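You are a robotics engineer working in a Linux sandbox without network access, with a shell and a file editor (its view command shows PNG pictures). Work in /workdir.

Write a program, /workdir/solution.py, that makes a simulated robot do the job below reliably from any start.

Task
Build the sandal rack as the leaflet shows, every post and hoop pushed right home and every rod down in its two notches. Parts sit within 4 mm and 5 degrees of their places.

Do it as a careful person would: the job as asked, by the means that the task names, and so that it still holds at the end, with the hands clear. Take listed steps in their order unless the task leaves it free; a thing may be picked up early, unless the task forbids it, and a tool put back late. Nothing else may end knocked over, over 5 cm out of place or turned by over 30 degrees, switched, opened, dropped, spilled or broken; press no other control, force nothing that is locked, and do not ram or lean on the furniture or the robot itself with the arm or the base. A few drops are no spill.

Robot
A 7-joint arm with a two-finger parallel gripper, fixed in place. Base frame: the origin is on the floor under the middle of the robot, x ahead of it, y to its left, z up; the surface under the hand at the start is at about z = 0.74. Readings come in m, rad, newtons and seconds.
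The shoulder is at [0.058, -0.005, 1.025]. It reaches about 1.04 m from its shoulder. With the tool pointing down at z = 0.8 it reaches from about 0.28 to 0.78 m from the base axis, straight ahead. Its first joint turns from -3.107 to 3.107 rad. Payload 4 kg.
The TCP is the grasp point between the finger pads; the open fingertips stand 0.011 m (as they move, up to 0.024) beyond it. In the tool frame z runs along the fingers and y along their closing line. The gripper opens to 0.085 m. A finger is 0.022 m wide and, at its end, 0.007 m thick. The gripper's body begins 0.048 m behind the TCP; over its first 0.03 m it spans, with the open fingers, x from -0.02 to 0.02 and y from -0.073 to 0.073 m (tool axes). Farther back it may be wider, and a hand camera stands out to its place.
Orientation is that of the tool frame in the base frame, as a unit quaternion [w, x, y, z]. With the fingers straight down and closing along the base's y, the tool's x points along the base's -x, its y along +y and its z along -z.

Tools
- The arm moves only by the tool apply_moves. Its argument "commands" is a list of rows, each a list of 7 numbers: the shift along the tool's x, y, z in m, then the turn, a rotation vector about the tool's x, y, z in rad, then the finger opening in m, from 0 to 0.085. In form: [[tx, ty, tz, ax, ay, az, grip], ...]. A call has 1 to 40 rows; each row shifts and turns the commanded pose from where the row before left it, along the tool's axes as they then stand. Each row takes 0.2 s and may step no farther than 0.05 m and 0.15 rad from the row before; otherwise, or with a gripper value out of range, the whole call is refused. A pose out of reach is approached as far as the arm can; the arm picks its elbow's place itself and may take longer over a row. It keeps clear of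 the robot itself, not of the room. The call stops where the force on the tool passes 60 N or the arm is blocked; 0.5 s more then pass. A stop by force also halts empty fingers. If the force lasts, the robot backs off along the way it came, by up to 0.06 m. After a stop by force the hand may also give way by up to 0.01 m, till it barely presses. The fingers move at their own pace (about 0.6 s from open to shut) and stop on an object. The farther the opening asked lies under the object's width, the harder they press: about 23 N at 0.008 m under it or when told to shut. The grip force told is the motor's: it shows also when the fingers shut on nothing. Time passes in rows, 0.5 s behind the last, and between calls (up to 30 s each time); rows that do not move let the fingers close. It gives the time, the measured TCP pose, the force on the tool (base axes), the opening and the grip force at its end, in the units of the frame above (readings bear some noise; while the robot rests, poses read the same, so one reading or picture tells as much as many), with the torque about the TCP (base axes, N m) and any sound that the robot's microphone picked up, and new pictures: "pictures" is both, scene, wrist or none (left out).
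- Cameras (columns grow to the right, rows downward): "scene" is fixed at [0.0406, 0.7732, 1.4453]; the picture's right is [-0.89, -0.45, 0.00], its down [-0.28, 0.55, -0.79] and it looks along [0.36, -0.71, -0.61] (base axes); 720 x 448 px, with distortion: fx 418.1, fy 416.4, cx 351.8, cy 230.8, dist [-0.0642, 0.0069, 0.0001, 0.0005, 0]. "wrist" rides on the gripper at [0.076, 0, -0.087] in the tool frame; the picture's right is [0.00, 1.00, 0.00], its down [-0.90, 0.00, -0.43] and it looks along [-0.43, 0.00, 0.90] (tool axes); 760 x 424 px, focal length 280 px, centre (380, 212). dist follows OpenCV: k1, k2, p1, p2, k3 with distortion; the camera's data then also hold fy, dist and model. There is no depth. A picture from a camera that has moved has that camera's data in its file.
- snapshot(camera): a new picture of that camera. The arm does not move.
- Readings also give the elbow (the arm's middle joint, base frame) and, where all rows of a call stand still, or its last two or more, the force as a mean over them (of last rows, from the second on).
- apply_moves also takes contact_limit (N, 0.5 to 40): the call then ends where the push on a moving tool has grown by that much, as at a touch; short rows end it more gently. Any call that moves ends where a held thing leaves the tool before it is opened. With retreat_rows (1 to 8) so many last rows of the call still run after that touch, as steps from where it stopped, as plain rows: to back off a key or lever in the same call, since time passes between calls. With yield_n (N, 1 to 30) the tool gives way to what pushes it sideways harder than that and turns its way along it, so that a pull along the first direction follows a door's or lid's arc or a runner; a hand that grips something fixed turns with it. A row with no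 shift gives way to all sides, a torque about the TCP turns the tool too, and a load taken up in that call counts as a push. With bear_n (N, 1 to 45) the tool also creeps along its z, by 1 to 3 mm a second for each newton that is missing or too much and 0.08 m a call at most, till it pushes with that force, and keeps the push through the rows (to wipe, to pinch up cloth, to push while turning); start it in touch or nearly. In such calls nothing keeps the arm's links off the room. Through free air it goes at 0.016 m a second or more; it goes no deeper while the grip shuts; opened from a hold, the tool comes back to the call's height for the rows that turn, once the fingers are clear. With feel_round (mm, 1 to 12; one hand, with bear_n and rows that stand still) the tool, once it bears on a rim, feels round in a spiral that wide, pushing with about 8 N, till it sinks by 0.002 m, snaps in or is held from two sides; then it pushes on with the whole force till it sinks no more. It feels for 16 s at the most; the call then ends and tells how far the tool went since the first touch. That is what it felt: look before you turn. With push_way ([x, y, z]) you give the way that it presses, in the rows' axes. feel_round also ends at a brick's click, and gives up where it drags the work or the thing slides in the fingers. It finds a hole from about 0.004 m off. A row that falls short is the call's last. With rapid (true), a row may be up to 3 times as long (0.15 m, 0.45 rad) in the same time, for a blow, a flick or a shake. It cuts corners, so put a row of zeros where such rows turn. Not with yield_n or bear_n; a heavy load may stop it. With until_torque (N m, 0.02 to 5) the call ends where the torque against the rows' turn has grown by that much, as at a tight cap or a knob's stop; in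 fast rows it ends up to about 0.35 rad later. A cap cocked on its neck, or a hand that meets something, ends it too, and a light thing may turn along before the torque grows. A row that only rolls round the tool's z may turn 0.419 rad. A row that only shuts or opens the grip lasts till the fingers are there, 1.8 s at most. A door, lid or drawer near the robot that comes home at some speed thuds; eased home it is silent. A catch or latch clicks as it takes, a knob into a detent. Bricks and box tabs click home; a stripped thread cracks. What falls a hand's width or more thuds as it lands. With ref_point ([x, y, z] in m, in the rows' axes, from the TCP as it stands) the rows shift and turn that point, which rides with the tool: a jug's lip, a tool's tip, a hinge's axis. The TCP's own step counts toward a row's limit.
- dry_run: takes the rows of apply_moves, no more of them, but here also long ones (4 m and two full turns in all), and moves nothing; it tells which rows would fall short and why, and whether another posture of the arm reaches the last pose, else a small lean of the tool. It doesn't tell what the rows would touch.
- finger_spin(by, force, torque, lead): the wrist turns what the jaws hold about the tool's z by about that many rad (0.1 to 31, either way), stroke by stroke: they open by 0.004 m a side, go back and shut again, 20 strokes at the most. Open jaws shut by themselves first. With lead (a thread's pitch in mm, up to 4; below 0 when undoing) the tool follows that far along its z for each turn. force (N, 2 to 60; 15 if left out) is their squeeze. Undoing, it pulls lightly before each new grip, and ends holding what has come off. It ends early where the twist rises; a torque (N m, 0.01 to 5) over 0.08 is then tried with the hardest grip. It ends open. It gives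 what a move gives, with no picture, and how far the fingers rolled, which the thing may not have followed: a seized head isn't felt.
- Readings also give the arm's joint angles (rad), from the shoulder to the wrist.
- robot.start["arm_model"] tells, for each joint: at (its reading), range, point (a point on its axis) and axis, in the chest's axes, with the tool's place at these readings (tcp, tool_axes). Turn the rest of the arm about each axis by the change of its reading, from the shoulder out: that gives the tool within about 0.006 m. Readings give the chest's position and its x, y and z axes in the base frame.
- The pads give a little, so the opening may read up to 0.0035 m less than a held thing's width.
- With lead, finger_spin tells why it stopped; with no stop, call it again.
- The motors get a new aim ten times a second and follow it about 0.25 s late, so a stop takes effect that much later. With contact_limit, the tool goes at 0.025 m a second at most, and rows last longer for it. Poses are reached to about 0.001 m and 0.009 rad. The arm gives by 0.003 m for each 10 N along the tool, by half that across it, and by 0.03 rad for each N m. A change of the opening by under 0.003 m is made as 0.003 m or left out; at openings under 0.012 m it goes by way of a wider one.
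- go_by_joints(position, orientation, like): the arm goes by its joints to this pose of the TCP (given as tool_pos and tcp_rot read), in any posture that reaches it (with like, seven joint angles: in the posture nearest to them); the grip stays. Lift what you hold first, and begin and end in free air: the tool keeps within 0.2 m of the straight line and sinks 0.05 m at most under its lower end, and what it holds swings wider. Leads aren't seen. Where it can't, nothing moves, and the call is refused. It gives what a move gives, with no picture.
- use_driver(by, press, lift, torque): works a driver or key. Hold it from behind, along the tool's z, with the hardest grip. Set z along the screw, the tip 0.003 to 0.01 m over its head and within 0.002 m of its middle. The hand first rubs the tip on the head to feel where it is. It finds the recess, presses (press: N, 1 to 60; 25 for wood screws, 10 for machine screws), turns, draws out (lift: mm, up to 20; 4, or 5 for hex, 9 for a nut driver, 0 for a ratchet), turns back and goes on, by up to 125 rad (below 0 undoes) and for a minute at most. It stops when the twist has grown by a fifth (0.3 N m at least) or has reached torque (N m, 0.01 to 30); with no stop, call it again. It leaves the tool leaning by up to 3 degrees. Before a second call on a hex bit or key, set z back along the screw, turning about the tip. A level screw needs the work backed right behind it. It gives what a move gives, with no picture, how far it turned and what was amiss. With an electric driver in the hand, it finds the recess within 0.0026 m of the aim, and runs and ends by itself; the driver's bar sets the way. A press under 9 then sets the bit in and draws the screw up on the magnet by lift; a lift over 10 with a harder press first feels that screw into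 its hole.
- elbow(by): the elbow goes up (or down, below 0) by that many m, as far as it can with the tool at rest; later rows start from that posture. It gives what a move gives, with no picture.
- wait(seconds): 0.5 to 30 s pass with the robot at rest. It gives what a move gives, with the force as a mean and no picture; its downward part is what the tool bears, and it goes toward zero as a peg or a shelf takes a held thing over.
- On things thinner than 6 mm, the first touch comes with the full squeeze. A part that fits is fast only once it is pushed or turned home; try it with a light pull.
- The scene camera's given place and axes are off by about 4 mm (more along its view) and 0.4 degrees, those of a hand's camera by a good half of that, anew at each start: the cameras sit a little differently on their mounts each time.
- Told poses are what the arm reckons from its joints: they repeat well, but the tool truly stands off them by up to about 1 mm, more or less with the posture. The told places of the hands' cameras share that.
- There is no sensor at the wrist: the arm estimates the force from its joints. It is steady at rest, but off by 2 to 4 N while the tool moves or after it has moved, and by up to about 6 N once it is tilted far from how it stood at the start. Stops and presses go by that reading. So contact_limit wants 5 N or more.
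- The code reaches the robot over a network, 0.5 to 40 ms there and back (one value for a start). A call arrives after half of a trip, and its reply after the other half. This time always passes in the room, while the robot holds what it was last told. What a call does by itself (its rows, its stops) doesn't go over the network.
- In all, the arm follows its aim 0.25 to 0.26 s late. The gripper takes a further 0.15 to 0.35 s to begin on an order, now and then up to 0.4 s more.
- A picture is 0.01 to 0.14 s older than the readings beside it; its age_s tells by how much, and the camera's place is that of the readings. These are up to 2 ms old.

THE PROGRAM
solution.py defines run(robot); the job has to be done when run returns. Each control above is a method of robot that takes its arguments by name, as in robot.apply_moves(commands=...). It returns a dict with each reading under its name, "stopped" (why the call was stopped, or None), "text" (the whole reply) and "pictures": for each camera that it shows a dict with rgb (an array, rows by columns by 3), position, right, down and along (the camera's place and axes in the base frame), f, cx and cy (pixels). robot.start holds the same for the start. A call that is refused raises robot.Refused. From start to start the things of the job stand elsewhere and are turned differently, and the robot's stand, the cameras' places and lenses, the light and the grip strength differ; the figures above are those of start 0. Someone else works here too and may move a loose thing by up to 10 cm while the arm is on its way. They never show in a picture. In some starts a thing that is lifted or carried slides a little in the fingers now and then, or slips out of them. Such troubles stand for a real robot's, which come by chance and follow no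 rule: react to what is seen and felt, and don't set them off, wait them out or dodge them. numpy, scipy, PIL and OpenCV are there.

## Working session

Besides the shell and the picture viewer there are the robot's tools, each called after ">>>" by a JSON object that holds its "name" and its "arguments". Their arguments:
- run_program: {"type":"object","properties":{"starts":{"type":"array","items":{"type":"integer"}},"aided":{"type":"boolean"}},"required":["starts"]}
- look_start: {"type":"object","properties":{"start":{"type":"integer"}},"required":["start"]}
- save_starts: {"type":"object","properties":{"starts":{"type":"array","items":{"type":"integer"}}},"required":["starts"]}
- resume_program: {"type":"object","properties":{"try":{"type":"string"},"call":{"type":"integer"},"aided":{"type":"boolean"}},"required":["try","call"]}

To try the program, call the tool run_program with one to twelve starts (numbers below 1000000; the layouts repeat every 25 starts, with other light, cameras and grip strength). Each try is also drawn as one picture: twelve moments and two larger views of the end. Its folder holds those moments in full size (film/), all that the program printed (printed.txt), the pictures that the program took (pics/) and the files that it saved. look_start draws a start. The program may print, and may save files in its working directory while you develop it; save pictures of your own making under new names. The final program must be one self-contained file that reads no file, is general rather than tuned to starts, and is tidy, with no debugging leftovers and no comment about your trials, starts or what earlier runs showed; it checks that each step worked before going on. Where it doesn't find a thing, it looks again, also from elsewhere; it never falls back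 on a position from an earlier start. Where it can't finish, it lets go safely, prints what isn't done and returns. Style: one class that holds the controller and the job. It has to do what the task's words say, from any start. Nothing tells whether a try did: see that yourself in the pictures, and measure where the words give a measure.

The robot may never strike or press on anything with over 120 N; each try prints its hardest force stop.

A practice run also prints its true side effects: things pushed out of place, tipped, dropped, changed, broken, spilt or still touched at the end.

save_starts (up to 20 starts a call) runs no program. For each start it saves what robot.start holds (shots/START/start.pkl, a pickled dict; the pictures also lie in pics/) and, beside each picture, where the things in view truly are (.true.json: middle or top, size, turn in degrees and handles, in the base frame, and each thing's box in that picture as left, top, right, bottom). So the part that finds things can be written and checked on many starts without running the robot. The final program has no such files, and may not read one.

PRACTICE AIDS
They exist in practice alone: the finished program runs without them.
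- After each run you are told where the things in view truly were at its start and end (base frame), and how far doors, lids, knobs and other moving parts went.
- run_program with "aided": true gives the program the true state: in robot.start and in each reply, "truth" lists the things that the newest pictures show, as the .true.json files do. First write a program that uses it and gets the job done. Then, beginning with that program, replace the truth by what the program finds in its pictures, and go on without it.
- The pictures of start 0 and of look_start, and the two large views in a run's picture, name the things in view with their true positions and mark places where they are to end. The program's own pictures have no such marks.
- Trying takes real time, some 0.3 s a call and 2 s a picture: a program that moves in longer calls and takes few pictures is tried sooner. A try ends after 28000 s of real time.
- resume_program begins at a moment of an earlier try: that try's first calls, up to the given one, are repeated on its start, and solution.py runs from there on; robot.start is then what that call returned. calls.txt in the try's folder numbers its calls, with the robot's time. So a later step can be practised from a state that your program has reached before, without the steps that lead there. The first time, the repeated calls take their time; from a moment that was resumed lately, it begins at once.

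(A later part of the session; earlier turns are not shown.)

```bash
cd /workdir; cat src/a_head.py src/b_move.py
```

```text
"""Builds the sandal rack in the leaflet's order: 4 posts, 2 rails, 3 rods, the same again, 2 hoops.

All parts are found with the wrist camera by matching their outlines. A part is measured where it
lies, again in the fingers before it is fitted, and once more after it has been let go.
Poses are 4 x 4 matrices in metres. A part's own x runs along its length.
"""
from contextlib import suppress
from itertools import product
from operator import attrgetter, itemgetter
from types import SimpleNamespace as Record

import cv2
import numpy as np
from numpy.linalg import inv, norm
from scipy.ndimage import gaussian_filter, map_coordinates
from scipy.optimize import least_squares
from scipy.spatial import KDTree
from scipy.spatial.distance import cdist
from scipy.spatial.transform import Rotation

MM, PI, BOTH = 0.001, np.pi, (-1, 1)
X, Y, Z = np.eye(3)


# -------------------------------------------------------------------- geometry

def pose(shift=(0, 0, 0), turn=(0, 0, 0)):
    T = np.eye(4)
    T[:3, :3] = cv2.Rodrigues(np.array(turn, float))[0]
    T[:3, 3] = shift
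    return T


def rotvec(T):
    return Rotation.from_matrix(T[:3, :3]).as_rotvec()


def moved(T, points):
    return np.asarray(points) @ T[:3, :3].T + T[:3, 3]


def raised(T, height):
    return pose(height * Z) @ T


def unit(v):
    return v / np.maximum(norm(v, axis=-1, keepdims=True), 1e-12)


def swing(a, b):
    """The shortest turn from one direction to another, as a rotation vector."""
    return unit(np.cross(a, b)) * np.arctan2(norm(np.cross(a, b)), np.dot(a, b))


def circle(centre, axis, radius, count=32):
    """Points of a circle, and the directions from its centre to them."""
    u = unit(np.cross(axis, Y))
    angle = np.linspace(0, 2 * PI, count, endpoint=False)[:, None]
    spokes = np.cos(angle) * u + np.sin(angle) * np.cross(axis, u)
    return centre + radius * spokes, spokes


def lathe(centre, axis, profile):
    """Points of a turned solid; the profile lists (way along the axis, radius)."""
    return np.vstack([circle(centre + way * axis, axis, r)[0] for way, r in profile])


def block(xs, ys, zs, bevel=0.0):
    points = np.array(list(product(xs, ys, zs)), float)
    inward = -np.sign(points - points.mean(0)) * bevel
    return np.vstack([points + inward * (1 - keep) for keep in np.eye(3)]) if bevel else points


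def corners(boxes):
    return np.vstack([block(*box.T) for box in boxes])


def skin(box):
    """Points all over a box."""
    points = block(*(np.linspace(a, b, int((b - a) / 0.009) + 2) for a, b in box.T))
    return points[((points == box[0]) | (points == box[1])).any(1)]


def distances(points, boxes):
    """How far each point lies outside the nearest box."""
    return norm(points[:, None] - np.clip(points[:, None], boxes[:, 0], boxes[:, 1]), axis=2).min(1)


DOWN, UPRIGHT = pose(turn=PI * X), pose(turn=-PI / 2 * Y)

# -------------------------------------------------------------------- the arm

SHOULDER, UPPER_ARM, FOREARM, HAND = np.array((0.06, 0, 1.025)), 0.4208, 0.3143, 0.3095
NEAREST, FARTHEST, MOST_BEND, OPEN = 0.245, 0.722, 1.98, 0.085


def from_polar(radius, bearing, height, lean_x=0.0, lean_y=0.0, spin=0.0):
    """A tool pose as seen from the shoulder; with no spin the camera faces away from the robot."""
    arm = pose(SHOULDER * (1, 1, 0), bearing * Z) @ pose((radius, 0, height), (lean_x, lean_y, 0))
    return arm @ pose(turn=spin * Z) @ DOWN


def to_polar(T):
    x, y, _ = T[:3, 3] - SHOULDER
    local = pose(turn=-np.arctan2(y, x) * Z) @ T @ DOWN
    lean = swing(Z, local[:3, 2])
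    return np.array((np.hypot(x, y), np.arctan2(y, x), T[2, 3], *lean[:2], rotvec(pose(turn=-lean) @ local)[2]))


def wrist_of(T):
    return T[:3, 3] - HAND * T[:3, 2] - SHOULDER


def posture(T):
    """With the elbow up: where it is, from the shoulder, and the three angles of the wrist."""
    wrist = wrist_of(T)
    reach, side = norm(wrist), unit(np.cross(Z, wrist))
    along = (UPPER_ARM ** 2 - FOREARM ** 2 + reach ** 2) / (2 * reach)
    elbow = (along * wrist + np.sqrt(max(UPPER_ARM ** 2 - along ** 2, 0)) * np.cross(wrist, side)) / reach
    forearm = unit(wrist - elbow)
    R = np.array((np.cross(forearm, side), -side, forearm)) @ T[:3, :3]
    return elbow, (np.arctan2(-R[1, 2], -R[0, 2]), np.arccos(min(R[2, 2], 1)), np.arctan2(-R[2, 1], R[2, 0]))


def within_reach(T):
    """The pose, shifted on the level toward the robot or away from it, and leant, as far as the arm needs."""
    for _ in range(30):
        wrist = wrist_of(T)
        level = wrist * (1, 1, 0)
        low, high = (np.sqrt(max(limit ** 2 - wrist[2] ** 2, 0.03)) for limit in (NEAREST, FARTHEST))
        T = pose(unit(level) * np.clip(norm(level), low, high) - level) @ T
        elbow, (_, bend, _) = posture(T)
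        if bend < MOST_BEND:
            break
        T = T @ pose(turn=0.02 * unit(np.cross(Z, (wrist_of(T) - elbow) @ T[:3, :3])))
    return T


def tip_reach(gap):
    """How far the fingertips stand beyond the TCP; they swing forward as they close."""
    return np.sqrt(0.0575 ** 2 - (gap / 2 - 0.0057) ** 2) - 0.0333


def hand_boxes(gap):
    """Fingers and links, then palm, wrist and camera, as boxes in the tool frame."""
    tip, half = tip_reach(gap) / MM, gap / 2 / MM
    knuckle = half + 31
    steps = [(11, half, half + 8, 0, 10), (11, half, half + 12, 10, 22), (11, half, half + 18, 22, 38),
             (15, half + 1, half + 26, 38, 45), (20, min(half, 30), knuckle + 1, 45, 60),
             (20, min(half, 18), max(knuckle, (knuckle + 68) / 2), 60, 75), (20, 6, max(knuckle, 67), 75, 105)]
    boxes = [((-w, min(i * a, i * b), tip - top), (w, max(i * a, i * b), tip - low))
             for w, a, b, low, top in steps for i in BOTH]
    boxes += [((-31, -38, -85), (31, 38, -63)), ((-44, -44, -310), (44, 44, -85)),
              ((44, -24, -125), (104, 24, -72)), ((44, -48, -190), (85, 48, -145))]
    return np.array(boxes) * MM


# -------------------------------------------------------------------- the kit, in mm and degrees

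# Colour weights that tell an edge's inner side from its outer one. Chrome may differ in any way.
TEAL, DARK, LIGHT = (-0.8, 0.56, 0.24), (-0.58, -0.58, -0.58), (0, 1, 0)
SHEEN, CHROME = (-0.3, 0, 0.95), (0, 0, 0)
SOCKETS = [np.array((160 * i, 85 * j, 0)) for i, j in product(BOTH, BOTH)]
STAND_HOLES = [np.array((x, 27 * j, 0)) for x, j in product((-75, -25, 25, 75), BOTH)]
NOTCHES = (-50, 0, 50)


def shape(solids, rims=(), creases=(), bulk=None, spacing=0.015, enough=0.42, **traits):
    """A kind of thing: convex solids (points, colour), and the sharp edges on its faces.

    A rim is (centre, face normal, radius, colour); a crease is (one end, other end, outward).
    bulk lists the pieces that it is made of, if it is hollow within its outline.
    The thing counts as seen where at least the share "enough" of its edge points is found.
    """
    marks = []
    for centre, face, radius, colour in rims:
        marks += [(p * MM, out, face, colour) for p, out in zip(*circle(centre, face, radius, 40))]
    for one, other, out in creases:
        marks += [(p * MM, out, Z, DARK) for p in np.linspace(one, other, 8)]
    bounds = np.array([(points.min(0), points.max(0)) for points, _ in solids]) * MM
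    boxes = np.array([(points.min(0), points.max(0)) for points in bulk]) * MM if bulk else bounds
    return Record(solids=[(points * MM, colour) for points, colour in solids], bounds=bounds, boxes=boxes,
                  marks=np.array(marks, float).reshape(-1, 4, 3), skin=np.vstack([skin(box) for box in boxes]),
                  spacing=spacing, enough=enough, afar=0.24, **traits)


def spine(*joints):
    """Points along a chain of straight lines in the x-z plane, about a centimetre apart."""
    joints = np.insert(joints, 1, 0, axis=1)
    return np.vstack([np.linspace(a, b, int(norm(b - a) / 10) + 1) for a, b in zip(joints, joints[1:])]) * MM


def lying(height, *rolls):
    return [pose(height * MM * Z, np.radians(roll) * X) for roll in rolls]


def grasps(width, places, bites, pitches, rolls, frame=pose(), slack=20, rough=False):
    """Grasps across a frame's x axis. The tables give a cost for each place along that axis, for how
    far the fingertips go past it, and for the hand's pitch along it and its roll round it.
    A rough grasp is only good for laying a part down elsewhere."""
    found = []
    for choice in product(places.items(), bites.items(), pitches.items(), rolls.items()):
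        (along, bite, pitch, roll), costs = zip(*choice)
        pitch = np.radians(pitch)
        tips = pose(MM * (along * X + np.sign(np.cos(pitch)) * (11 * abs(np.sin(pitch)) - bite) * Z), pitch * Y)
        tool = frame @ pose(turn=np.radians(roll) * X) @ tips @ DOWN @ pose(-tip_reach(width * MM) * Z)
        found.append(Record(tool=tool, frame=frame @ pose(along * MM * X), cost=sum(costs), rough=rough,
                            width=width * MM, opening=(width + slack) * MM))
    return found


def handling(count, rolls, feet, tops, *families):
    """How a part is handled: its symmetries, where it is seated and pressed, and its grasps."""
    twins = [pose(turn=flip * Z) @ pose(turn=2 * PI * k / rolls * X) for flip in (0, PI) for k in range(rolls)]
    return dict(count=count, twins=twins, feet=np.array(feet) * MM, tops=np.array(tops) * MM, grasps=sum(families, []))


def either_way(costs):
    return {i * value: cost for value, cost in costs.items() for i in BOTH}


def make_kit():
    tray = np.vstack([lathe((182 * i, 107 * j, 0), Z, ((1, 8), (13, 8))) for i, j in product(BOTH, BOTH)])
    sockets = [lathe(c, Z, ((5, 13), (31, 13))) for c in SOCKETS]
    walls = [block((i * x, i * 190), (i * y, i * 115), (0, 13)) for x, y in ((185, -115), (-190, 110)) for i in BOTH]
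    post = ((-60, 6.2), (-52, 8), (52, 8), (60, 6.2))
    rail = [block((i * a, i * b), (-13, 13), (low, 22), 0.8)
            for i in BOTH for a, b, low in ((6.5, 43.5, -4), (56.5, 74, -4), (72, 98, -22))]
    bend = [circle((60 + 25 * np.sin(a), 0, 25 * np.cos(a) - 25), (np.cos(a), 0, -np.sin(a)), 7.8)[0]
            for a in np.linspace(0, PI / 2, 6)] + [lathe(85 * X, Z, ((-62, 7.8), (-70, 6.2)))]
    rings = [ring * (-1, 1, 1) for ring in bend[::-1]] + bend
    legs = [pose(85 * MM * X) @ UPRIGHT @ pose(turn=i * PI / 2 * X) for i in BOTH]
    foot = pose((0.085, 0, -0.022), PI / 2 * Z) @ DOWN
    pad = np.vstack([block((-w - 0.2, w - 0.2), (42.5, 49.5), (-26, z)) for w, z in ((11, 7.5), (8, 10.5))])
    straight, shallow = {0: 0}, {6: 0, 4.5: 1}
    pitches = either_way({0: 0, 12: 0.2, 24: 0.4, 36: 0.6, 48: 0.8})
    return {
        "base": shape(
            [(tray, DARK)] + [(points, TEAL) for points in sockets],
            [(c + 31 * Z, Z, r, colour) for c in SOCKETS for r, colour in ((13.1, LIGHT), (8, DARK))],
            bulk=[block((-190, 190), (-115, 115), (0, 5))] + walls + sockets,
            spacing=0.04, rests=lying(0, 0), play=(0.004, 0.004, 0, 0, 0, 0.015)),
        "post": shape(
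            [(lathe(0, X, post), SHEEN)], [(60 * i * X, i * X, 6.2, CHROME) for i in BOTH],
            enough=0.58, rests=[raised(UPRIGHT, 0.066)] + lying(10, 0), play=(0.003, 0.003, 0.003, 0, 0.02, 0.02),
            core=spine((-55, 0), (55, 0)),
            **handling(8, 16, [-60 * X], [60 * X],
                       grasps(16, {22: 0}, {11: 0}, {90: 0, 78: 1, 102: 1}, straight),
                       grasps(16, {26: 2}, {17: 0}, dict.fromkeys((54, 66, 114, 126), 0), straight),
                       grasps(16, {40: 3}, shallow, either_way({30: 0, 42: 0, 54: 0}), straight, rough=True),
                       grasps(16, either_way({0: 3, 30: 4}), shallow, pitches, straight, rough=True))),
        "rail": shape(
            [(points, TEAL) for points in rail + [block((-74, 74), (-13, 13), (-4, 12), 0.8)]],
            [((85 * i, 0, 22 * j), j * Z, 8.1, DARK) for i, j in product(BOTH, BOTH)],
            [((n + 6.5 * i, -10, 22), (n + 6.5 * i, 10, 22), i * X) for n in NOTCHES for i in BOTH],
            rests=lying(22, 0, 180) + lying(13, 90, -90), play=(0.003, 0.003, 0.002, 0.005, 0.005, 0.02),
            core=spine((-88, -14), (-88, 5), (88, 5), (88, -14)),
            **handling(4, 1, [(85 * i, 0, -22) for i in BOTH], [(68 * i, 0, 22) for i in BOTH],
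                       grasps(26, either_way({0: 0, 25: 2, 40: 4}), {5: 0, -3: 1, -10: 3}, pitches, straight),
                       grasps(26, either_way({25: 2, 60: 4}), {10: 0, 5: 1}, {**pitches, 60: 2, -60: 2},
                              either_way({0: 0, 15: 0.5, 30: 1, 40: 2, 90: 0}), pose(0.009 * Z), 28, rough=True),
                       grasps(26, {0: 6}, {13: 0}, pitches, straight, foot, rough=True),
                       grasps(37, {0: 12}, {8: 0}, pitches, straight, pose((0.025, 0, 0.022), PI / 2 * Z), 5.5))),
        "rod": shape(
            [(lathe(0, X, ((-176.5, 6), (176.5, 6))), SHEEN)]
            + [(lathe(0, i * X, ((176.5, 9), (183.5, 9), (184.5, 8))), DARK) for i in BOTH],
            spacing=0.03, rests=lying(15, 0), play=(0.004, 0.003, 0.003, 0, 0.02, 0.02),
            core=spine((-172, 0), (172, 0)),
            **handling(6, 30, [160 * i * X for i in BOTH], [160 * i * X for i in BOTH],
                       grasps(12, either_way({0: 0, 15: 2, 30: 4}), {13: 0, 10: 0.5, 6.5: 1}, pitches, straight),
                       grasps(12, either_way({a: a / 20 for a in range(45, 160, 15)}), {10: 0, 6.5: 1}, pitches,
                              straight, rough=True))),
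        "hoop": shape(
            [(np.vstack(pair), TEAL) for pair in zip(rings, rings[1:])],
            enough=0.55, rests=lying(76, 0) + lying(9, 90, -90), play=(0.003, 0.003, 0.003, 0.03, 0.01, 0.02),
            core=spine((-85, -65), (-85, -17), (-68, 0), (68, 0), (85, -17), (85, -65)),
            **handling(2, 1, [(85 * i, 0, -70) for i in BOTH], [(55 * i, 0, 8) for i in BOTH],
                       grasps(16, straight, {20: 0, 6: 3}, pitches, either_way({0: 0, 10: 0.5, 20: 1})),
                       grasps(16, {0: 3}, shallow, pitches, either_way(dict.fromkeys((45, 70, 90, 110, 150), 0)),
                              rough=True),
                       *(grasps(16, {-38: 3}, shallow, {**pitches, 56: 1}, straight, leg, rough=True)
                         for leg in legs))),
        "open pads": shape([(pad * (1, i, 1), CHROME) for i in BOTH]),
        "post end": shape([(lathe(0, X, ((-62.5, 6.2), (-54, 8), (-25, 8))), CHROME)], spacing=0.003),
        "eight posts": shape(
            [(lathe(c + 66 * Z, Z, ((-36, 8),) + post[2:]), CHROME) for c in STAND_HOLES],
            [(c + 126 * Z, Z, 6.2, CHROME) for c in STAND_HOLES],
            rests=lying(0, 0), play=(0.002, 0.002, 0.001, 0, 0, 0.03)),
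        "post stand": shape([(block((-100, 100), (-52, 52), (0, 30)), CHROME)]),
        "rod cradle": shape([(block((-65, 205), (y - 8, y + 8), (0, 20)), CHROME) for y in (710, 910)]),
        "hoop stand": shape([(block((-110, 110), (-25, 25), (-76, -54)), CHROME)]),
    }


def make_steps():
    """The leaflet: for each step the kind of part, how deep it sinks in, and its places on the base."""
    steps = []
    for tier in (0, 124):
        steps += [("post", 20 if tier else 26, [pose(MM * (c + (65 + tier) * Z)) @ UPRIGHT for c in SOCKETS]),
                  ("rail", 20, [pose(MM * (160 * i * X + (127 + tier) * Z), PI / 2 * Z) for i in BOTH]),
                  ("rod", 11, [pose(MM * (n * Y + (144 + tier) * Z)) for n in NOTCHES])]
    return steps + [("hoop", 20, [pose(MM * (160 * i * X + 323 * Z), PI / 2 * Z) for i in BOTH])]


KIT, STEPS, PLASTIC = make_kit(), make_steps(), ("rail", "hoop")
CELL, CHART_CORNER, CHART_SIZE = 0.002, (0.1, -0.95), (430, 900)
# The post stand is screwed to the bench. From it: the wall, the top, its bare part (any turn), the strip in which
# the leaflet stands, and the notches of the rods' cradle.
WALL, BENCH_TOP, BARE_TOP = -0.275, ((-0.135, -0.28), (0.59, 1.07)), ((-0.03, -0.12, -PI), (0.25, 0.52, PI))
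LEAFLET = np.linspace((0.27, 0.13, 0), (0.27, 0.72, 0))
CRADLE = [pose((x, 0.81, 0.018), PI / 2 * Z) for x in np.linspace(-0.042, 0.183, 6)]
POST_ON_STAND = raised(UPRIGHT, 0.09)
# Where the way into a slot is tried, in turn: shifts along the base's x and y, and a turn about the upright.
PECKS_ROUND = [0 * X, 0 * X] + [p for k in (1, 2) for p in circle(0, Z, 0.0014 * k, 6 * k)[0]]
PECKS_ALONG = [k * 0.003 * X for k in (0, 0, 1, -1, 2, -2, 3, -3)]
PECKS_PAIRED = [i * MM * np.array(p) for p in ((0, 0, 0), (2, 0, 0), (0, 2, 0), (1.4, 0, 16), (1.4, 0, -16),
                                               (3.6, 0, 0), (0, 3.6, 0)) for i in BOTH]
PECKS = {"post": PECKS_ROUND, "rod": PECKS_ALONG, "rail": PECKS_PAIRED, "hoop": PECKS_PAIRED}
# From where a held part's slot is looked at, along the tool's axes.
OUTLOOKS = {"post": [0 * X], "rod": [0.09 * X], **dict.fromkeys(PLASTIC, (0.07 * Y, -0.07 * Y))}
SURVEY = ((0.42, 1.0), (0.45, 0.5), (0.66, 0.4), (0.47, 0), (0.45, -0.5), (0.68, -0.45), (0.72, -0.8), (0.52, -1.05))


class RackBuilder:
    """Drives the arm and builds the rack. A step that fails raises RuntimeError with the reason."""

    def __init__(self, robot):
        self.robot = robot
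        self.random = np.random.default_rng(0)
        self.mount, self.camera_seats = np.eye(4), []
        self.table, self.jaws, self.rounds = 0.74, OPEN, -1
        self.things, self.in_stand, self.missed, self.lost_at = [], [], [], {kind: [] for kind in KIT}
        self.base, self.bench, self.held, self.grasp = None, None, None, None
        self.slots = [Record(step=step, kind=kind, depth=depth * MM, place=place, sway=0 * X, cost=0, part=None,
                             sure=True, tries=0)
                      for step, (kind, depth, places) in enumerate(STEPS, 2) for place in places]
        self.read(robot.start)

    # ---------------------------------------------------------------- moving

    def read(self, reply):
        self.tool = pose(reply["tool_pos"], Rotation.from_quat(np.roll(reply["tcp_rot"], -1)).as_rotvec())
        self.gap, self.stopped = reply["finger_gap"], reply["stopped"]
        self.elbow, self.twist = reply["elbow"] - SHOULDER, reply["joint angles"][2]
        picture = (reply.get("pictures") or {}).get("wrist")
        if picture:
            axes = np.transpose([picture[name] for name in ("right", "down", "along")])
            told = pose(picture["position"], rotvec(axes))
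            self.camera_seats.append(inv(self.tool) @ told)
            self.tool = told @ inv(np.mean(self.camera_seats, 0))
            image = cv2.GaussianBlur(picture["rgb"].astype(np.float32), (0, 0), 0.7)
            self.view = Record(told=told, tool=self.tool, image=image, level=float(np.median(image)), f=picture["f"],
                               centre=np.array((picture["cx"], picture["cy"])) - 0.5, gap=self.gap,
                               size=np.array(image.shape[1::-1]), held=self.held)

    def send(self, poses, look=False, **options):
        """Runs the tool through the poses, and notices if the part in the fingers is gone."""
        steps = [inv(a) @ b for a, b in zip([self.tool] + poses, poses + poses[-1:])]
        rows = [[*step[:3, 3].tolist(), *rotvec(step).tolist(), float(self.jaws)] for step in steps]
        for k in range(0, len(rows), 40):
            self.read(self.robot.apply_moves(commands=rows[k:k + 40], pictures="wrist" if look else "none", **options))
            if self.stopped:
                break
        if self.held and self.gap < self.grasp.width / 2:
            part, self.held = self.held, None
            self.lost_at[part.kind].append(self.tool[:3, 3])
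            raise RuntimeError(f"a {part.kind} slipped out of the fingers")

    def line(self, target, step=0.03):
        shift, turn = (target - self.tool)[:3, 3], rotvec(inv(self.tool) @ target)
        count = int(max(norm(shift) / step, norm(turn) / 0.1)) + 1
        return [pose(shift * k / count) @ self.tool @ pose(turn=turn * k / count) for k in range(1, count + 1)]

    def move(self, poses, look=False):
        """A move through free air."""
        self.send(poses, look)
        if norm((self.tool - poses[-1])[:3, 3]) > 0.02:
            raise RuntimeError(f"the arm fell short ({self.stopped})")

    def probe(self, target, force, step=0.002, look=False):
        """A slow move that ends at a touch; tells whether it got there. The force is noisy, so it tries twice."""
        for _ in range(2):
            self.send(self.line(target, step), look, contact_limit=force)
            if not self.stopped:
                break
        return norm((self.tool - target)[:3, 3]) < (0.003 if self.stopped else 0.012)

    def set_jaws(self, gap, look=False):
        self.jaws = gap
        self.send([self.tool], look)

    def settle(self, target, points):
        """Corrects the arm's small errors until these points of the tool frame are where they should be."""
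        self.probe(target, 6, 0.003)
        for _ in range(4):
            errors = moved(target, points) - moved(self.tool, points)
            if self.stopped or abs(errors[:, :2]).max() < 0.0006:
                break
            middle = moved(self.tool, points).mean(0)
            change = pose(middle + 0.8 * errors.mean(0), 0.6 * rotvec(target @ inv(self.tool))) @ pose(-middle)
            self.move([change @ self.tool])

    def clear_height(self, poses):
        """How high the TCP must be for the hand and its load, turned like these poses, to pass over everything."""
        points = corners(hand_boxes(self.gap))
        if self.held:
            points = np.vstack([points, moved(self.held.grip, KIT[self.held.kind].skin)])
        return self.skyline() + 0.04 - min((points @ T[2, :3]).min() for T in poses)

    def travel(self, target):
        """Goes up, round above everything at a moderate radius, and gently down; gives a picture."""
        start, end = to_polar(self.tool), to_polar(target)
        height = max(self.clear_height([from_polar(*q) for q in np.linspace(start, end, 5)]), min(start[2], end[2]))
        stops = np.array((start, start, start, end, end))
        stops[1:, 2], stops[2:4, 0] = height, np.median((start[0], end[0], 0.45))
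        stops[[1, 4], 2] = np.maximum(height, (start[2], end[2]))
        poses = [within_reach(from_polar(*q)) for a, b in zip(stops, stops[1:]) for q in np.linspace(a, b, 120)]
        path = [self.tool]
        for T in poses:
            step = inv(path[-1]) @ T
            if norm(step[:3, 3]) > 0.03 or norm(rotvec(step)) > 0.09:
                path.append(T)
        arrived = height < end[2] + 0.003
        self.move(path[1:] + poses[-1:], look=arrived)
        sag = posture(self.tool)[0][2] - self.elbow[2]
        if sag > 0.015:
            self.read(self.robot.elbow(by=float(sag)))
        if (sag > 0.015 or not arrived) and not self.probe(within_reach(target), 10, 0.02, look=True):
            raise RuntimeError("something is in the hand's way")
        return self.view

    def rise(self):
        height = self.clear_height([self.tool]) + 0.04 - self.tool[2, 3]
        if height > 0:
            self.send(self.line(within_reach(raised(self.tool, height)), 0.015))

    def unfold(self):
        """Brings the arm into the elbow-up posture in which its joints can turn far either way.

        With the upper arm upright, the shoulder can untwist without swinging the hand.
        """
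        self.rise()
        bearing = float(to_polar(self.tool)[1])
        T = within_reach(from_polar(0.35, bearing, max(self.table + 0.38, self.clear_height([self.tool]) + 0.1)))
        if self.base:
            self.send(self.line(T))
        orientation = np.roll(Rotation.from_matrix(T[:3, :3]).as_quat(), 1)
        with suppress(self.robot.Refused):
            self.read(self.robot.go_by_joints(position=T[:3, 3].tolist(), orientation=orientation.tolist(),
                                              like=[bearing, 0.1, 0, 1.5, 0, 1.5, 0]))
```

```bash
cd /workdir; cat src/c_see.py src/d_find.py
```

```text
    # ---------------------------------------------------------------- measuring in pictures

    def camera(self, view):
        return view.told @ self.mount

    @staticmethod
    def pixels(view, points):
        """Where points of the camera's own frame lie in its picture."""
        return points[..., :2] / np.maximum(points[..., 2:], 1e-4) * view.f + view.centre

    @staticmethod
    def behind(boxes, eye, points):
        """Which points have one of the boxes between them and the eye."""
        ray = (points - eye)[:, None]
        ray = np.where(abs(ray) < 1e-9, 1e-9, ray)
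        a, b = (boxes[:, 0] - eye) / ray, (boxes[:, 1] - eye) / ray
        enter, leave = np.minimum(a, b).max(2), np.maximum(a, b).min(2)
        return ((enter < leave) & (enter < 1) & (enter > 0)).any(1)

    def silhouette(self, form, eye, up):
        """Edge points of a shape as seen from the eye: place, outward normal and colour of each.

        Of a chrome shaft that lies level, only the bright stripe along its top shows from afar.
        """
        edges, cones = [], []
        for (points, colour), (low, high) in zip(form.solids, form.bounds):
            nearest = np.clip(eye, low, high) - eye + 1e-9
            axis = unit(nearest)
            side = unit(np.cross(axis, (0.31, 0.57, 0.76)))
            rays = points - eye
            flat = rays @ np.c_[side, np.cross(axis, side)] / np.maximum(rays @ axis, 1e-4)[:, None]
            loop = cv2.convexHull((flat * 1000).astype(np.float32), returnPoints=False)[:, 0]
            corner = rays[np.r_[loop, loop[0]]]
            normals = unit(np.cross(corner[:-1], corner[1:]))
            normals *= -np.sign(normals @ rays.mean(0))[:, None]
            run = np.r_[0, np.cumsum(norm(np.diff(corner, axis=0), axis=1))]
            at = np.arange(0.0005, run[-1], min(form.spacing * max(norm(nearest), 0.08), run[-1] / 40))
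            k = np.searchsorted(run, at) - 1
            places = eye + corner[k] + unit(corner[k + 1] - corner[k]) * (at - run[k])[:, None]
            if colour == SHEEN and abs(up[0]) < 0.5 and norm(nearest) > form.afar:
                places = places + high[1] * (up - normals[k]) / 2
            elif colour == SHEEN:
                colour = CHROME
            edges.append(np.stack([places, normals[k], np.tile(colour, (len(k), 1))], 1))
            cones.append(normals)
        owner = np.repeat(np.arange(len(edges)), [len(e) for e in edges])
        edges = np.vstack(edges)
        outside = edges[:, 0] + 0.001 * edges[:, 1]
        keep = np.ones(len(edges), bool)
        for k, (_, colour) in enumerate(form.solids):
            covered = (((outside - eye) @ cones[k].T).max(1) < 0) & (owner != k)
            alike = (edges[:, 2] == colour).all(1)
            if not alike.all():
                covered &= alike | self.behind(form.bounds[k:k + 1], eye, outside)
            keep &= ~covered
        place, out, face, colour = form.marks.transpose(1, 0, 2)
        normals = unit(np.cross(np.cross(face, out), place - eye))
        normals *= np.sign((normals * out).sum(1))[:, None]
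        facing = (unit(eye - place) * face).sum(1) > 0.25
        return np.vstack([edges[keep], np.stack([place, normals, colour], 1)[facing]])

    def edge_profiles(self, part, T, view, width, outline=None):
        """For each visible edge point of a part at pose T: how strong an edge lies how far off it."""
        camera, form = self.camera(view), KIT[outline or part.kind]
        to_camera = inv(camera) @ T
        rough = self.pixels(view, moved(to_camera, form.skin[::3]))
        if not ((rough > 0) & (rough < view.size)).all(1).any():
            return None
        edges = self.silhouette(form, inv(to_camera)[:3, 3], T[2, :3])
        spots = self.pixels(view, moved(to_camera, edges[:, 0]))
        edges = edges[((spots > 3) & (spots < view.size - 4)).all(1)]
        world = moved(T, edges[:, 0] + 0.001 * edges[:, 1])
        hidden = np.zeros(len(edges), bool)
        covers = [(view.tool, hand_boxes(view.gap)[:-3])]
        covers += [(other.pose, KIT[other.kind].boxes) for other in self.things
                   if other is not part and other is not view.held]
        if view.held and view.held is not part:
            covers.append((view.tool @ view.held.grip, KIT[view.held.kind].boxes))
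        for where, boxes in covers:
            back = inv(where)
            hidden |= self.behind(boxes, moved(back, camera[:3, 3]), moved(back, world))
        place, normal, colour = edges[~hidden].transpose(1, 0, 2)
        if not len(place):
            return None
        seen, across = moved(to_camera, place), (normal @ to_camera[:3, :3].T)[:, :2]
        spots, way = self.pixels(view, seen), unit(across)
        grid = spots[:, None] + np.arange(-2 * width - 1, 2 * width + 2)[:, None] / 2 * way[:, None]
        left, right = (cv2.remap(view.image, (grid + way[:, None, ::-1] * (i, -i) * 0.7).astype(np.float32), None,
                                 cv2.INTER_CUBIC, borderMode=cv2.BORDER_REPLICATE) for i in BOTH)
        tones = (left + right) / 2
        fall, slant = tones[:, :-2] - tones[:, 2:], (left - right)[:, 1:-1]
        tinted = (fall @ colour[:, :, None] - abs(slant @ colour[:, :, None]))[..., 0]
        strength = np.where(colour.any(1)[:, None], tinted, norm(fall, axis=2) - norm(slant, axis=2))
        strength = np.maximum(strength, 0) / (cv2.blur(tones[:, 1:-1].mean(2), (25, 1)) + 0.25 * view.level)
        gain = normal * (view.f / seen[:, 2] / norm(across, axis=1))[:, None]
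        return Record(place=place, gain=gain, strength=strength.astype(np.float32), spots=spots, way=way,
                      hidden=hidden.sum())

    @staticmethod
    def nearest_edges(strength):
        """Offset in pixels of the best edge near the middle of each profile, and its weight."""
        middle = strength.shape[1] // 2
        inner, rows = strength[:, 1:-1], np.arange(len(strength))
        peaks = inner * ((inner >= strength[:, :-2]) & (inner > strength[:, 2:]))
        k = (peaks * np.exp(-((np.arange(1, 2 * middle) - middle) / 4.0) ** 2)).argmax(1)
        a, b, c = (strength[rows, k + i] for i in range(3))
        offset = (k + 1 - middle + np.clip(0.5 * (a - c) / np.minimum(a - 2 * b + c, -1e-9), -1, 1)) / 2
        return offset, np.clip((peaks[rows, k] - 0.015) / 0.06, 0, 1)

    def fit(self, part, views, play=None, start=None, riders=(), outline=None):
        """Moves a part's model onto its edges in the views.

        play is how far it may be off along and about its own axes. For the held part, the pose and the
        play are in the tool frame. riders are slots whose parts move with it and lend it their edges.
        Gives the pose, the number and the share of edge points found, and as evidence the hits less the misses.
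        """
        held = part is self.held
        first = start if start is not None else part.grip if held else part.pose
        frame = np.eye(4) if held else first
        members = [(part, np.eye(4))] + [(slot.part, slot.place) for slot in riders]
        play, x, T = np.array(play or KIT[part.kind].play), np.zeros(6), first
        for width in (30, 10, 3, 3, 3):
            slope, strength, hidden = [], [], 0
            for (member, place), view in product(members, views):
                edges = self.edge_profiles(member, view.tool @ T if held else T @ place, view, width, outline)
                if edges:
                    local = inv(frame) @ T @ place
                    gain = edges.gain @ local[:3, :3].T
                    slope.append(np.c_[gain, np.cross(moved(local, edges.place), gain)] * play)
                    strength.append(edges.strength)
                    hidden += edges.hidden
            if sum(map(len, slope)) < 20:
                return Record(pose=first, hits=0, share=0.0, evidence=0)
            slope, strength = np.vstack(slope), np.vstack(strength)
            if width > 3:
                x = x + self.search(slope, strength, x, width / 30)
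            else:
                offset, weight = self.nearest_edges(strength)
                change = np.zeros(6)
                for _ in range(4):
                    w = weight / (1 + ((offset - slope @ change) / 0.6) ** 2) ** 2
                    change = np.linalg.solve(slope.T * w @ slope + np.eye(6), slope.T * w @ offset - x)
                x = x + change
                hits = np.sum((weight > 0.15) & (abs(offset - slope @ change) < 1.3))
            T = frame @ pose((x * play)[:3], (x * play)[3:]) @ inv(frame) @ first
        if not held:
            lowest = min(moved(T, points)[:, 2].min() for points, _ in KIT[part.kind].solids)
            T = raised(T, max(self.table - lowest, 0))
        return Record(pose=T, hits=hits, share=hits / (len(slope) + 0.15 * hidden), evidence=2 * hits - len(slope))

    def search(self, slope, strength, x, scale):
        """Annealed random search for the change of pose that puts most edge points on edges."""
        pick = self.random.permutation(len(slope))[:500]
        slope, merit = slope[pick].astype(np.float32), strength[pick] ** 2
        merit = merit / (merit + 0.06 ** 2)
        merit[:, [0, -1]] = 0
        length, rows = merit.shape[1], np.arange(len(merit))
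        typical = np.percentile(norm(slope, axis=1), 80)
        best = np.zeros((1, 6))
        for size in scale * 0.5 ** np.arange(5):
            soft = cv2.GaussianBlur(merit, (0, 1), float(np.clip(0.4 * size * typical, 1, 6)))
            tries = best[self.random.integers(len(best), size=900)] + self.random.normal(size=(900, 6)) * size
            tries = np.vstack([best, tries])
            index = np.clip(2 * tries.astype(np.float32) @ slope.T + length / 2, 0, length - 1).astype(np.int32)
            score = soft[rows, index].mean(1) - 0.002 * ((tries + x) ** 2).sum(1)
            best = tries[np.argsort(-score)[:12]]
        return best[0]

    def sighting(self, thing, view, lowest):
        """The edge points of a thing, from a height up, that a view shows clearly, and where it shows them."""
        match = self.fit(thing, [view], (0.003, 0.003, 0.003, 0.005, 0.005, 0.01))
        edges = self.edge_profiles(thing, match.pose, view, 3)
        if not edges or match.share < 0.5:
            return np.zeros((0, 3)), np.zeros((0, 2)), np.zeros((0, 2))
        offset, weight = self.nearest_edges(edges.strength)
        clear = (weight > 0.5) & (abs(offset) < 1) & (edges.place[:, 2] > lowest)
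        return edges.place[clear], (edges.spots + offset[:, None] * edges.way)[clear], edges.way[clear]

    def solve_mount(self, views):
        """Finds how the camera really sits on the hand, from the pads and from the sockets seen from all round.

        The arm is a little off in each posture, so each view gets a small shift of its own.
        """
        sockets = [self.sighting(self.base, view, 0.03) for view in views]
        pads = [self.sighting(Record(kind="open pads", pose=view.tool), view, -1) for view in views]
        if sum(len(place) > 50 for place, _, _ in sockets) < 4:
            return False
        spread = np.r_[[0.004] * 6, 1, 1, 0.01, 0.002, 0.002, 1, [0.0006] * 3 * len(views)]

        def misfit(x):
            mount, T, errors = pose(x[:3], x[3:6]), self.base.pose @ pose(x[6:9], x[9:12]), []
            for view, shift, *sightings in zip(views, x[12:].reshape(-1, 3), sockets, pads):
                for where, (place, spots, way) in zip((pose(shift) @ T, view.tool), sightings):
                    errors.append(((self.pixels(view, moved(inv(view.told @ mount) @ where, place)) - spots) * way).sum(1))
            errors = np.concatenate(errors)
            return np.r_[errors / (1 + errors ** 2) ** 0.25, 2 * x / spread]

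        result = least_squares(misfit, 0 * spread, x_scale="jac")
        if np.percentile(abs(result.fun), 85) > 0.8:
            return False
        x = result.x
        self.mount, self.base.pose = pose(x[:3], x[3:6]), self.base.pose @ pose(x[6:9], (0, 0, x[11]))
        self.table = self.base.pose[2, 3]
        return True

    # ---------------------------------------------------------------- finding things

    def cue(self, view, colour, without=()):
        """How teal, dark or shiny each pixel is; and its weight, which is nil on the hand and on the given parts."""
        red, green, blue = view.image.transpose(2, 0, 1)
        if colour == TEAL:
            value = ((green - red) / (green + red + 0.1 * view.level) - 0.04) / 0.1
        elif colour == DARK:
            value = np.minimum(0.2 - (red - blue) / (red + blue + 1), 1 - red / np.percentile(red, 75)) / 0.1
        else:
            value = cv2.morphologyEx(np.log(blue + 0.1 * view.level), cv2.MORPH_TOPHAT, np.ones((25, 25))) / 0.5
        weight = np.outer(*(np.hanning(n) ** 0.5 for n in view.size[::-1])).astype(np.float32)
        for where, boxes in [(view.tool, hand_boxes(view.gap)[:-3])] + [(p.pose, KIT[p.kind].boxes) for p in without]:
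            for spots in self.pixels(view, moved(inv(self.camera(view)) @ where, corners(boxes))).reshape(-1, 8, 2):
                cv2.fillConvexPoly(weight, cv2.convexHull(np.clip(spots, -5000, 5000).astype(np.int32)), 0)
        return np.dstack([np.clip(value, 0, 1) * weight, weight])

    def chart(self, views, cues, height):
        """The views' cues laid onto a level plane, as a map from above."""
        total = 0
        for view, cue in zip(views, cues):
            back = inv(self.camera(view))
            lens = np.array([(view.f, 0, view.centre[0]), (0, view.f, view.centre[1]), (0, 0, 1)])
            warp = lens @ np.c_[back[:3, :2] * CELL, moved(back, (*CHART_CORNER, height))]
            total = total + cv2.warpPerspective(cue, warp, CHART_SIZE, flags=cv2.INTER_LINEAR | cv2.WARP_INVERSE_MAP)
        return total[..., 0] / (total[..., 1] + 0.1)

    def guesses(self, kind, views):
        """Poses at which the map from above resembles the top of a part, the likeliest first."""
        colour = KIT[kind].solids[0][1]
        cues, found = [self.cue(view, colour) for view in views], []
        for rest in KIT[kind].rests + [POST_ON_STAND] * (kind == "post"):
            solids = [moved(rest, points) for points, own in KIT[kind].solids if own == colour]
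            top = max(points[:, 2].max() for points in solids)
            tops = [points[points[:, 2] > top - 0.009, :2] / CELL for points in solids]
            chart = self.chart(views, cues, self.table + top - 0.002)
            radius = int(norm(np.vstack(tops), axis=1).max()) + 8
            best, heading = np.zeros_like(chart), np.zeros_like(chart)
            for yaw in np.arange(0, PI, 3 / (radius - 8)):
                inside = np.zeros((2 * radius + 1,) * 2, np.float32)
                for outline in filter(len, tops):
                    turned = (outline @ pose(turn=(0, 0, yaw))[:2, :2].T + radius) * 16
                    cv2.fillConvexPoly(inside, cv2.convexHull(turned.round().astype(np.int32)), 1, shift=4)
                around = cv2.dilate(inside, np.ones((11, 11))) - cv2.dilate(inside, np.ones((3, 3)))
                score = cv2.filter2D(chart, -1, inside / inside.sum() - around / around.sum())
                heading[score > best] = yaw
                best = np.maximum(best, score)
            for row, column in np.argwhere((best > 0.2) & (best == cv2.dilate(best, np.ones((11, 11))))):
                place = (*(CHART_CORNER + CELL * np.array((column, row))), self.table)
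                found.append((best[row, column], pose(place, (0, 0, heading[row, column])) @ rest))
        return [T for _, T in sorted(found, key=lambda item: -item[0])]

    def rummage(self, kind, views, place):
        """Poses in any position round a place that suit a part, for one that has fallen onto other things."""
        form, cell = KIT[kind], 2 * CELL
        cues = [self.cue(view, form.solids[0][1], self.parts()) for view in views]
        low = np.maximum((place[:2] - 0.33 - CHART_CORNER) / CELL, 0).astype(int)
        origin, (column, row) = np.r_[CHART_CORNER + CELL * low, self.table], low
        layers = [self.chart(views, cues, height)[row:row + 330:2, column:column + 330:2].T
                  for height in np.arange(self.table, self.skyline() + 0.06, cell)]
        ridges = [np.maximum(layer - gaussian_filter(layer, 3), 0) for layer in layers]
        volume = np.pad(np.dstack(ridges)[1:-1, 1:-1, 1:-1], 1)

        def scores(field, turns, middles):
            cells = (turns.as_matrix() @ form.core.T + (middles - origin)[:, :, None]) / cell
            return map_coordinates(field, cells.transpose(1, 0, 2), order=1, cval=-0.2).mean(1)

        odds, count, best = volume.ravel().astype(float) ** 4 + 1e-12, 150000, np.arange(300)
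        anchors = np.unravel_index(self.random.choice(odds.size, count, p=odds / odds.sum()), volume.shape)
        angles = self.random.uniform(-1, 1, (count, 3)) ** (1, 3, 1) * (PI, PI / 2, PI)
        turns = Rotation.from_euler("xyz", angles)
        middles = origin + cell * np.transpose(anchors) - turns.apply(self.random.choice(form.core, count))
        for size in (0.008, 0.005, 0.003, 0.0015):
            field = gaussian_filter(volume, 0.7 * size / cell)
            if len(middles) > len(best):
                pick = np.argsort(-scores(field, turns, middles))[best]
                turns, middles = turns[pick], middles[pick]
            for _ in range(8):
                steps, pick = self.random.normal(size=(len(best), 40, 6)) * size, best.repeat(40)
                steps = (steps * np.linspace(0, 1.5, 40)[:, None]).reshape(-1, 6)
                turns = turns[pick] * Rotation.from_rotvec(steps[:, 3:] * (30, 8, 8))
                middles = middles[pick] + turns.apply(steps[:, :3] * (2, 1, 1))
                pick = 40 * best + scores(field, turns, middles).reshape(-1, 40).argmax(1)
                turns, middles = turns[pick], middles[pick]
        found, rolls = [], bool(form.play[3])
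        turns = Rotation.from_euler("xyz", turns.as_euler("xyz") * (rolls, 1, 1))
        for k in np.argsort(-scores(field, turns, middles)):
            T = pose(middles[k], turns[k].as_rotvec())
            if all(cdist(moved(T, form.core), moved(other, form.core)).min(1).max() > 0.008 for other in found):
                found.append(T)
        found = [Record(kind=kind, pose=T) for T in found if self.possible(kind, T)]
        return [self.fit(part, views, (0.01, 0.003, 0.003, 0.1 * rolls, 0.04, 0.04)).pose for part in found[:24]]

    def perches(self, kind):
        """Poses of a part that has fallen straight into the next slot, or has stuck in its mouth."""
        slot = self.next_slot(kind)
        seat = self.base.pose @ slot.place
        foot = pose(moved(seat, KIT[kind].feet).mean(0))
        leans = [lean for k in range(4) for lean in circle(0, Z, 0.12 * k, 7 * k + 1)[0]]
        return [seat] + [raised(foot @ pose(turn=lean) @ inv(foot) @ seat, 0.8 * slot.depth) for lean in leans]

    def possible(self, kind, T):
        """Whether a thing could be at a pose: on the bench, resting on something, and not where a known part is."""
        def gaps(points, things):
            return [distances(moved(inv(thing.pose) @ T, points), KIT[thing.kind].boxes) for thing in things]

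        if not self.bench:
            return True
        form = KIT[kind]
        if distances((inv(self.bench.pose) @ T)[None, :2, 3], np.array([BENCH_TOP]))[0]:
            return False
        if any(np.median(gap) < 0.006 for gap in gaps(form.core, self.parts())):
            return False
        grounded = moved(T, form.skin)[:, 2].min() < self.table + 0.025
        return grounded or any(gap.min() < 0.015 for gap in gaps(form.skin, self.things))

    def find(self, kind, views, count, poses):
        """Adds up to so many things of a kind, near those of the poses at which its outline fits best.

        If there are too few, the next best match is noted as a place for a closer look.
        """
        def clear(match):
            return match.share > KIT[kind].enough and match.hits > 80

        rough = [self.fit(Record(kind=kind, pose=T), views) for T in poses if self.possible(kind, T)]
        matches, found = [self.fit(Record(kind=kind, pose=m.pose), views) for m in rough if m.share > 0.3], []
        for match in sorted(matches, key=lambda m: -m.share - clear(m)):
            if len(found) == count or not self.possible(kind, match.pose):
                continue
            if not clear(match):
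                if all(norm(match.pose[:2, 3] - place[:2]) > 0.08 for place in self.lost_at[kind]):
                    self.lost_at[kind].append(match.pose[:3, 3])
                break
            found.append(Record(kind=kind, pose=match.pose, views=views, failures=0))
            self.things.append(found[-1])
        return found

    def forget(self, thing):
        self.things = [other for other in self.things if other is not thing]
        for slot in self.slots:
            if slot.part is thing:
                slot.part = None

    def next_slot(self, kind=None):
        return next((slot for slot in self.slots if not slot.part and kind in (None, slot.kind)), None)

    def top_tier(self):
        """The filled slots from the highest rails up."""
        filled = [slot for slot in self.slots if slot.part]
        rails = max((slot.step for slot in filled if slot.kind == "rail"), default=0)
        return [slot for slot in filled if slot.step >= rails]

    def parts(self):
        return [thing for thing in self.things if hasattr(KIT[thing.kind], "grasps")]

    def loose(self, kind=None):
        return [p for p in self.parts() if kind in (None, p.kind) and all(slot.part is not p for slot in self.slots)]

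    def missing(self, kind):
        return KIT[kind].count - sum(thing.kind == kind for thing in self.things + [self.held] if thing)

    def look_round(self):
        """Pictures of the whole table, each time from slightly other places."""
        self.rounds += 1
        shift = np.sin(2.4 * self.rounds)
        height = max(self.table + 0.31, self.skyline() + 0.08) + (0.11 if self.held else 0)
        self.jaws = 0 if self.held else OPEN
        stations = SURVEY if to_polar(self.tool)[1] > 0 else SURVEY[::-1]
        return [self.travel(from_polar(radius - 0.03 * abs(shift), bearing + 0.15 * shift, height, 0, -0.44))
                for radius, bearing in stations]

    def look_at(self, place, clearance):
        """Pictures of a place from four sides, with the hand so high over what stands there."""
        radius, bearing = np.clip(to_polar(pose(place) @ DOWN)[:2], (0.33, -PI), (0.6, PI))
        height = self.skyline(from_polar(radius, bearing, 0)[:3, 3], 0.16) + clearance
        return [self.travel(from_polar(radius, bearing, height + lift, spin=spin))
                for spin, lift in ((2.2, 0.03), (0.75, 0), (-0.75, 0), (-2.2, 0.03))]

    def find_base(self):
        """Finds the base, and on it how the camera sits; gives the pictures of the table."""
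        views = self.look_round()
        for guess in self.guesses("base", views)[:2]:
            self.base = Record(kind="base", pose=guess)
            self.base.pose, self.things = self.fit(self.base, views).pose, [self.base]
            near = self.look_at(self.base.pose[:3, 3], 0.06)
            if self.solve_mount(near + views) and self.solve_mount(near + views):
                return views
        self.base, self.things = None, []
        raise RuntimeError("the base was not found")

    def take_stock(self):
        """Looks over the table, keeps what still lies where it lay, and searches for the rest."""
        if self.base:
            views = self.look_round()
            self.measure_rack(views, search=True)
        else:
            views = self.find_base()
        if not self.bench:
            for pattern in self.find("eight posts", views, 1, self.guesses("eight posts", views)[:18]):
                pattern.kind, self.bench = "post stand", Record(kind="rod cradle", pose=pose(pattern.pose[:3, 3]))
                self.things.append(self.bench)
                self.in_stand = [pattern.pose @ pose(MM * c) @ KIT["post"].rests[0] for c in STAND_HOLES]
                self.find("post", views, 8, self.in_stand)
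        if not self.bench:
            raise RuntimeError("the posts were not found")
        for kind in ("hoop", "rail", "rod", "post"):
            self.count_parts(kind, views)

    def count_parts(self, kind, views):
        """Accounts for all parts of a kind, and searches where parts of that kind were lost, each time elsewhere.

        Chrome parts can be hard to see: a doubtful one counts as gone only if one too many lies about.
        """
        gone, unseen, places = [], [], self.lost_at[kind]
        for part in self.loose(kind):
            match = self.fit(part, views)
            part.pose, part.views = match.pose, views
            if match.share < 0.57:
                gone.append(part)
            elif match.share < 0.7 and part.failures:
                unseen.append(part)
        fitted = [slot.part for slot in (self.slots if kind == "rod" else self.top_tier()) if slot.kind == kind]
        checks = [(self.fit(part, views), part) for part in filter(None, fitted)]
        for match, part in sorted(checks, key=lambda check: -check[0].evidence):
            if match.evidence < -40:
                (gone if kind in PLASTIC and match.share < 0.35 else unseen).append(part)
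        poses = [part.pose for part in gone] + (self.in_stand if kind == "post" else [])
        for part in gone:
            places.append(part.pose[:3, 3])
            self.forget(part)
        count = self.missing(kind) + len(unseen)
        if not count:
            return
        if self.missing(kind) and places and not self.held:
            places.insert(0, places.pop())
            views = views + self.look_at(places[0], 0.08)
            poses += self.rummage(kind, views, places[0]) + self.perches(kind)
        guesses = [T for T in self.guesses(kind, views) if self.possible(kind, T)]
        for part in self.find(kind, views, count, poses + guesses[:240 if kind == "post" else 35 + 3 * count]):
            if kind == "hoop" and part.pose[2, 2] > 0.9 and part.pose[2, 3] < self.table + 0.08:
                self.things.append(Record(kind="hoop stand", pose=part.pose))
        while self.missing(kind) < 0:
            self.forget(unseen.pop())

    def measure_rack(self, views, search=False):
        """Measures the base together with the rails on it. It slides easily, so this is done often."""
        rails = [slot for slot in self.slots if slot.part and slot.kind == "rail"]
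        matches = [self.fit(self.base, views, riders=rails)]
        if matches[0].share < 0.5 and search:
            for guess, flip in product(self.guesses("base", views)[:3], (0, PI)):
                start = guess @ pose(turn=flip * Z)
                if start[:3, 0] @ self.base.pose[:3, 0] > 0:
                    rough = self.fit(self.base, views, (0.01, 0.01, 0, 0, 0, 0.05), start, rails)
                    matches.append(self.fit(self.base, views, start=rough.pose, riders=rails))
        match = max(matches, key=lambda m: m.share)
        if match.share < 0.35:
            raise RuntimeError("the base is not where it was")
        self.base.pose = match.pose
        for slot in self.slots:
            if slot.part:
                slot.part.pose = match.pose @ slot.place
```

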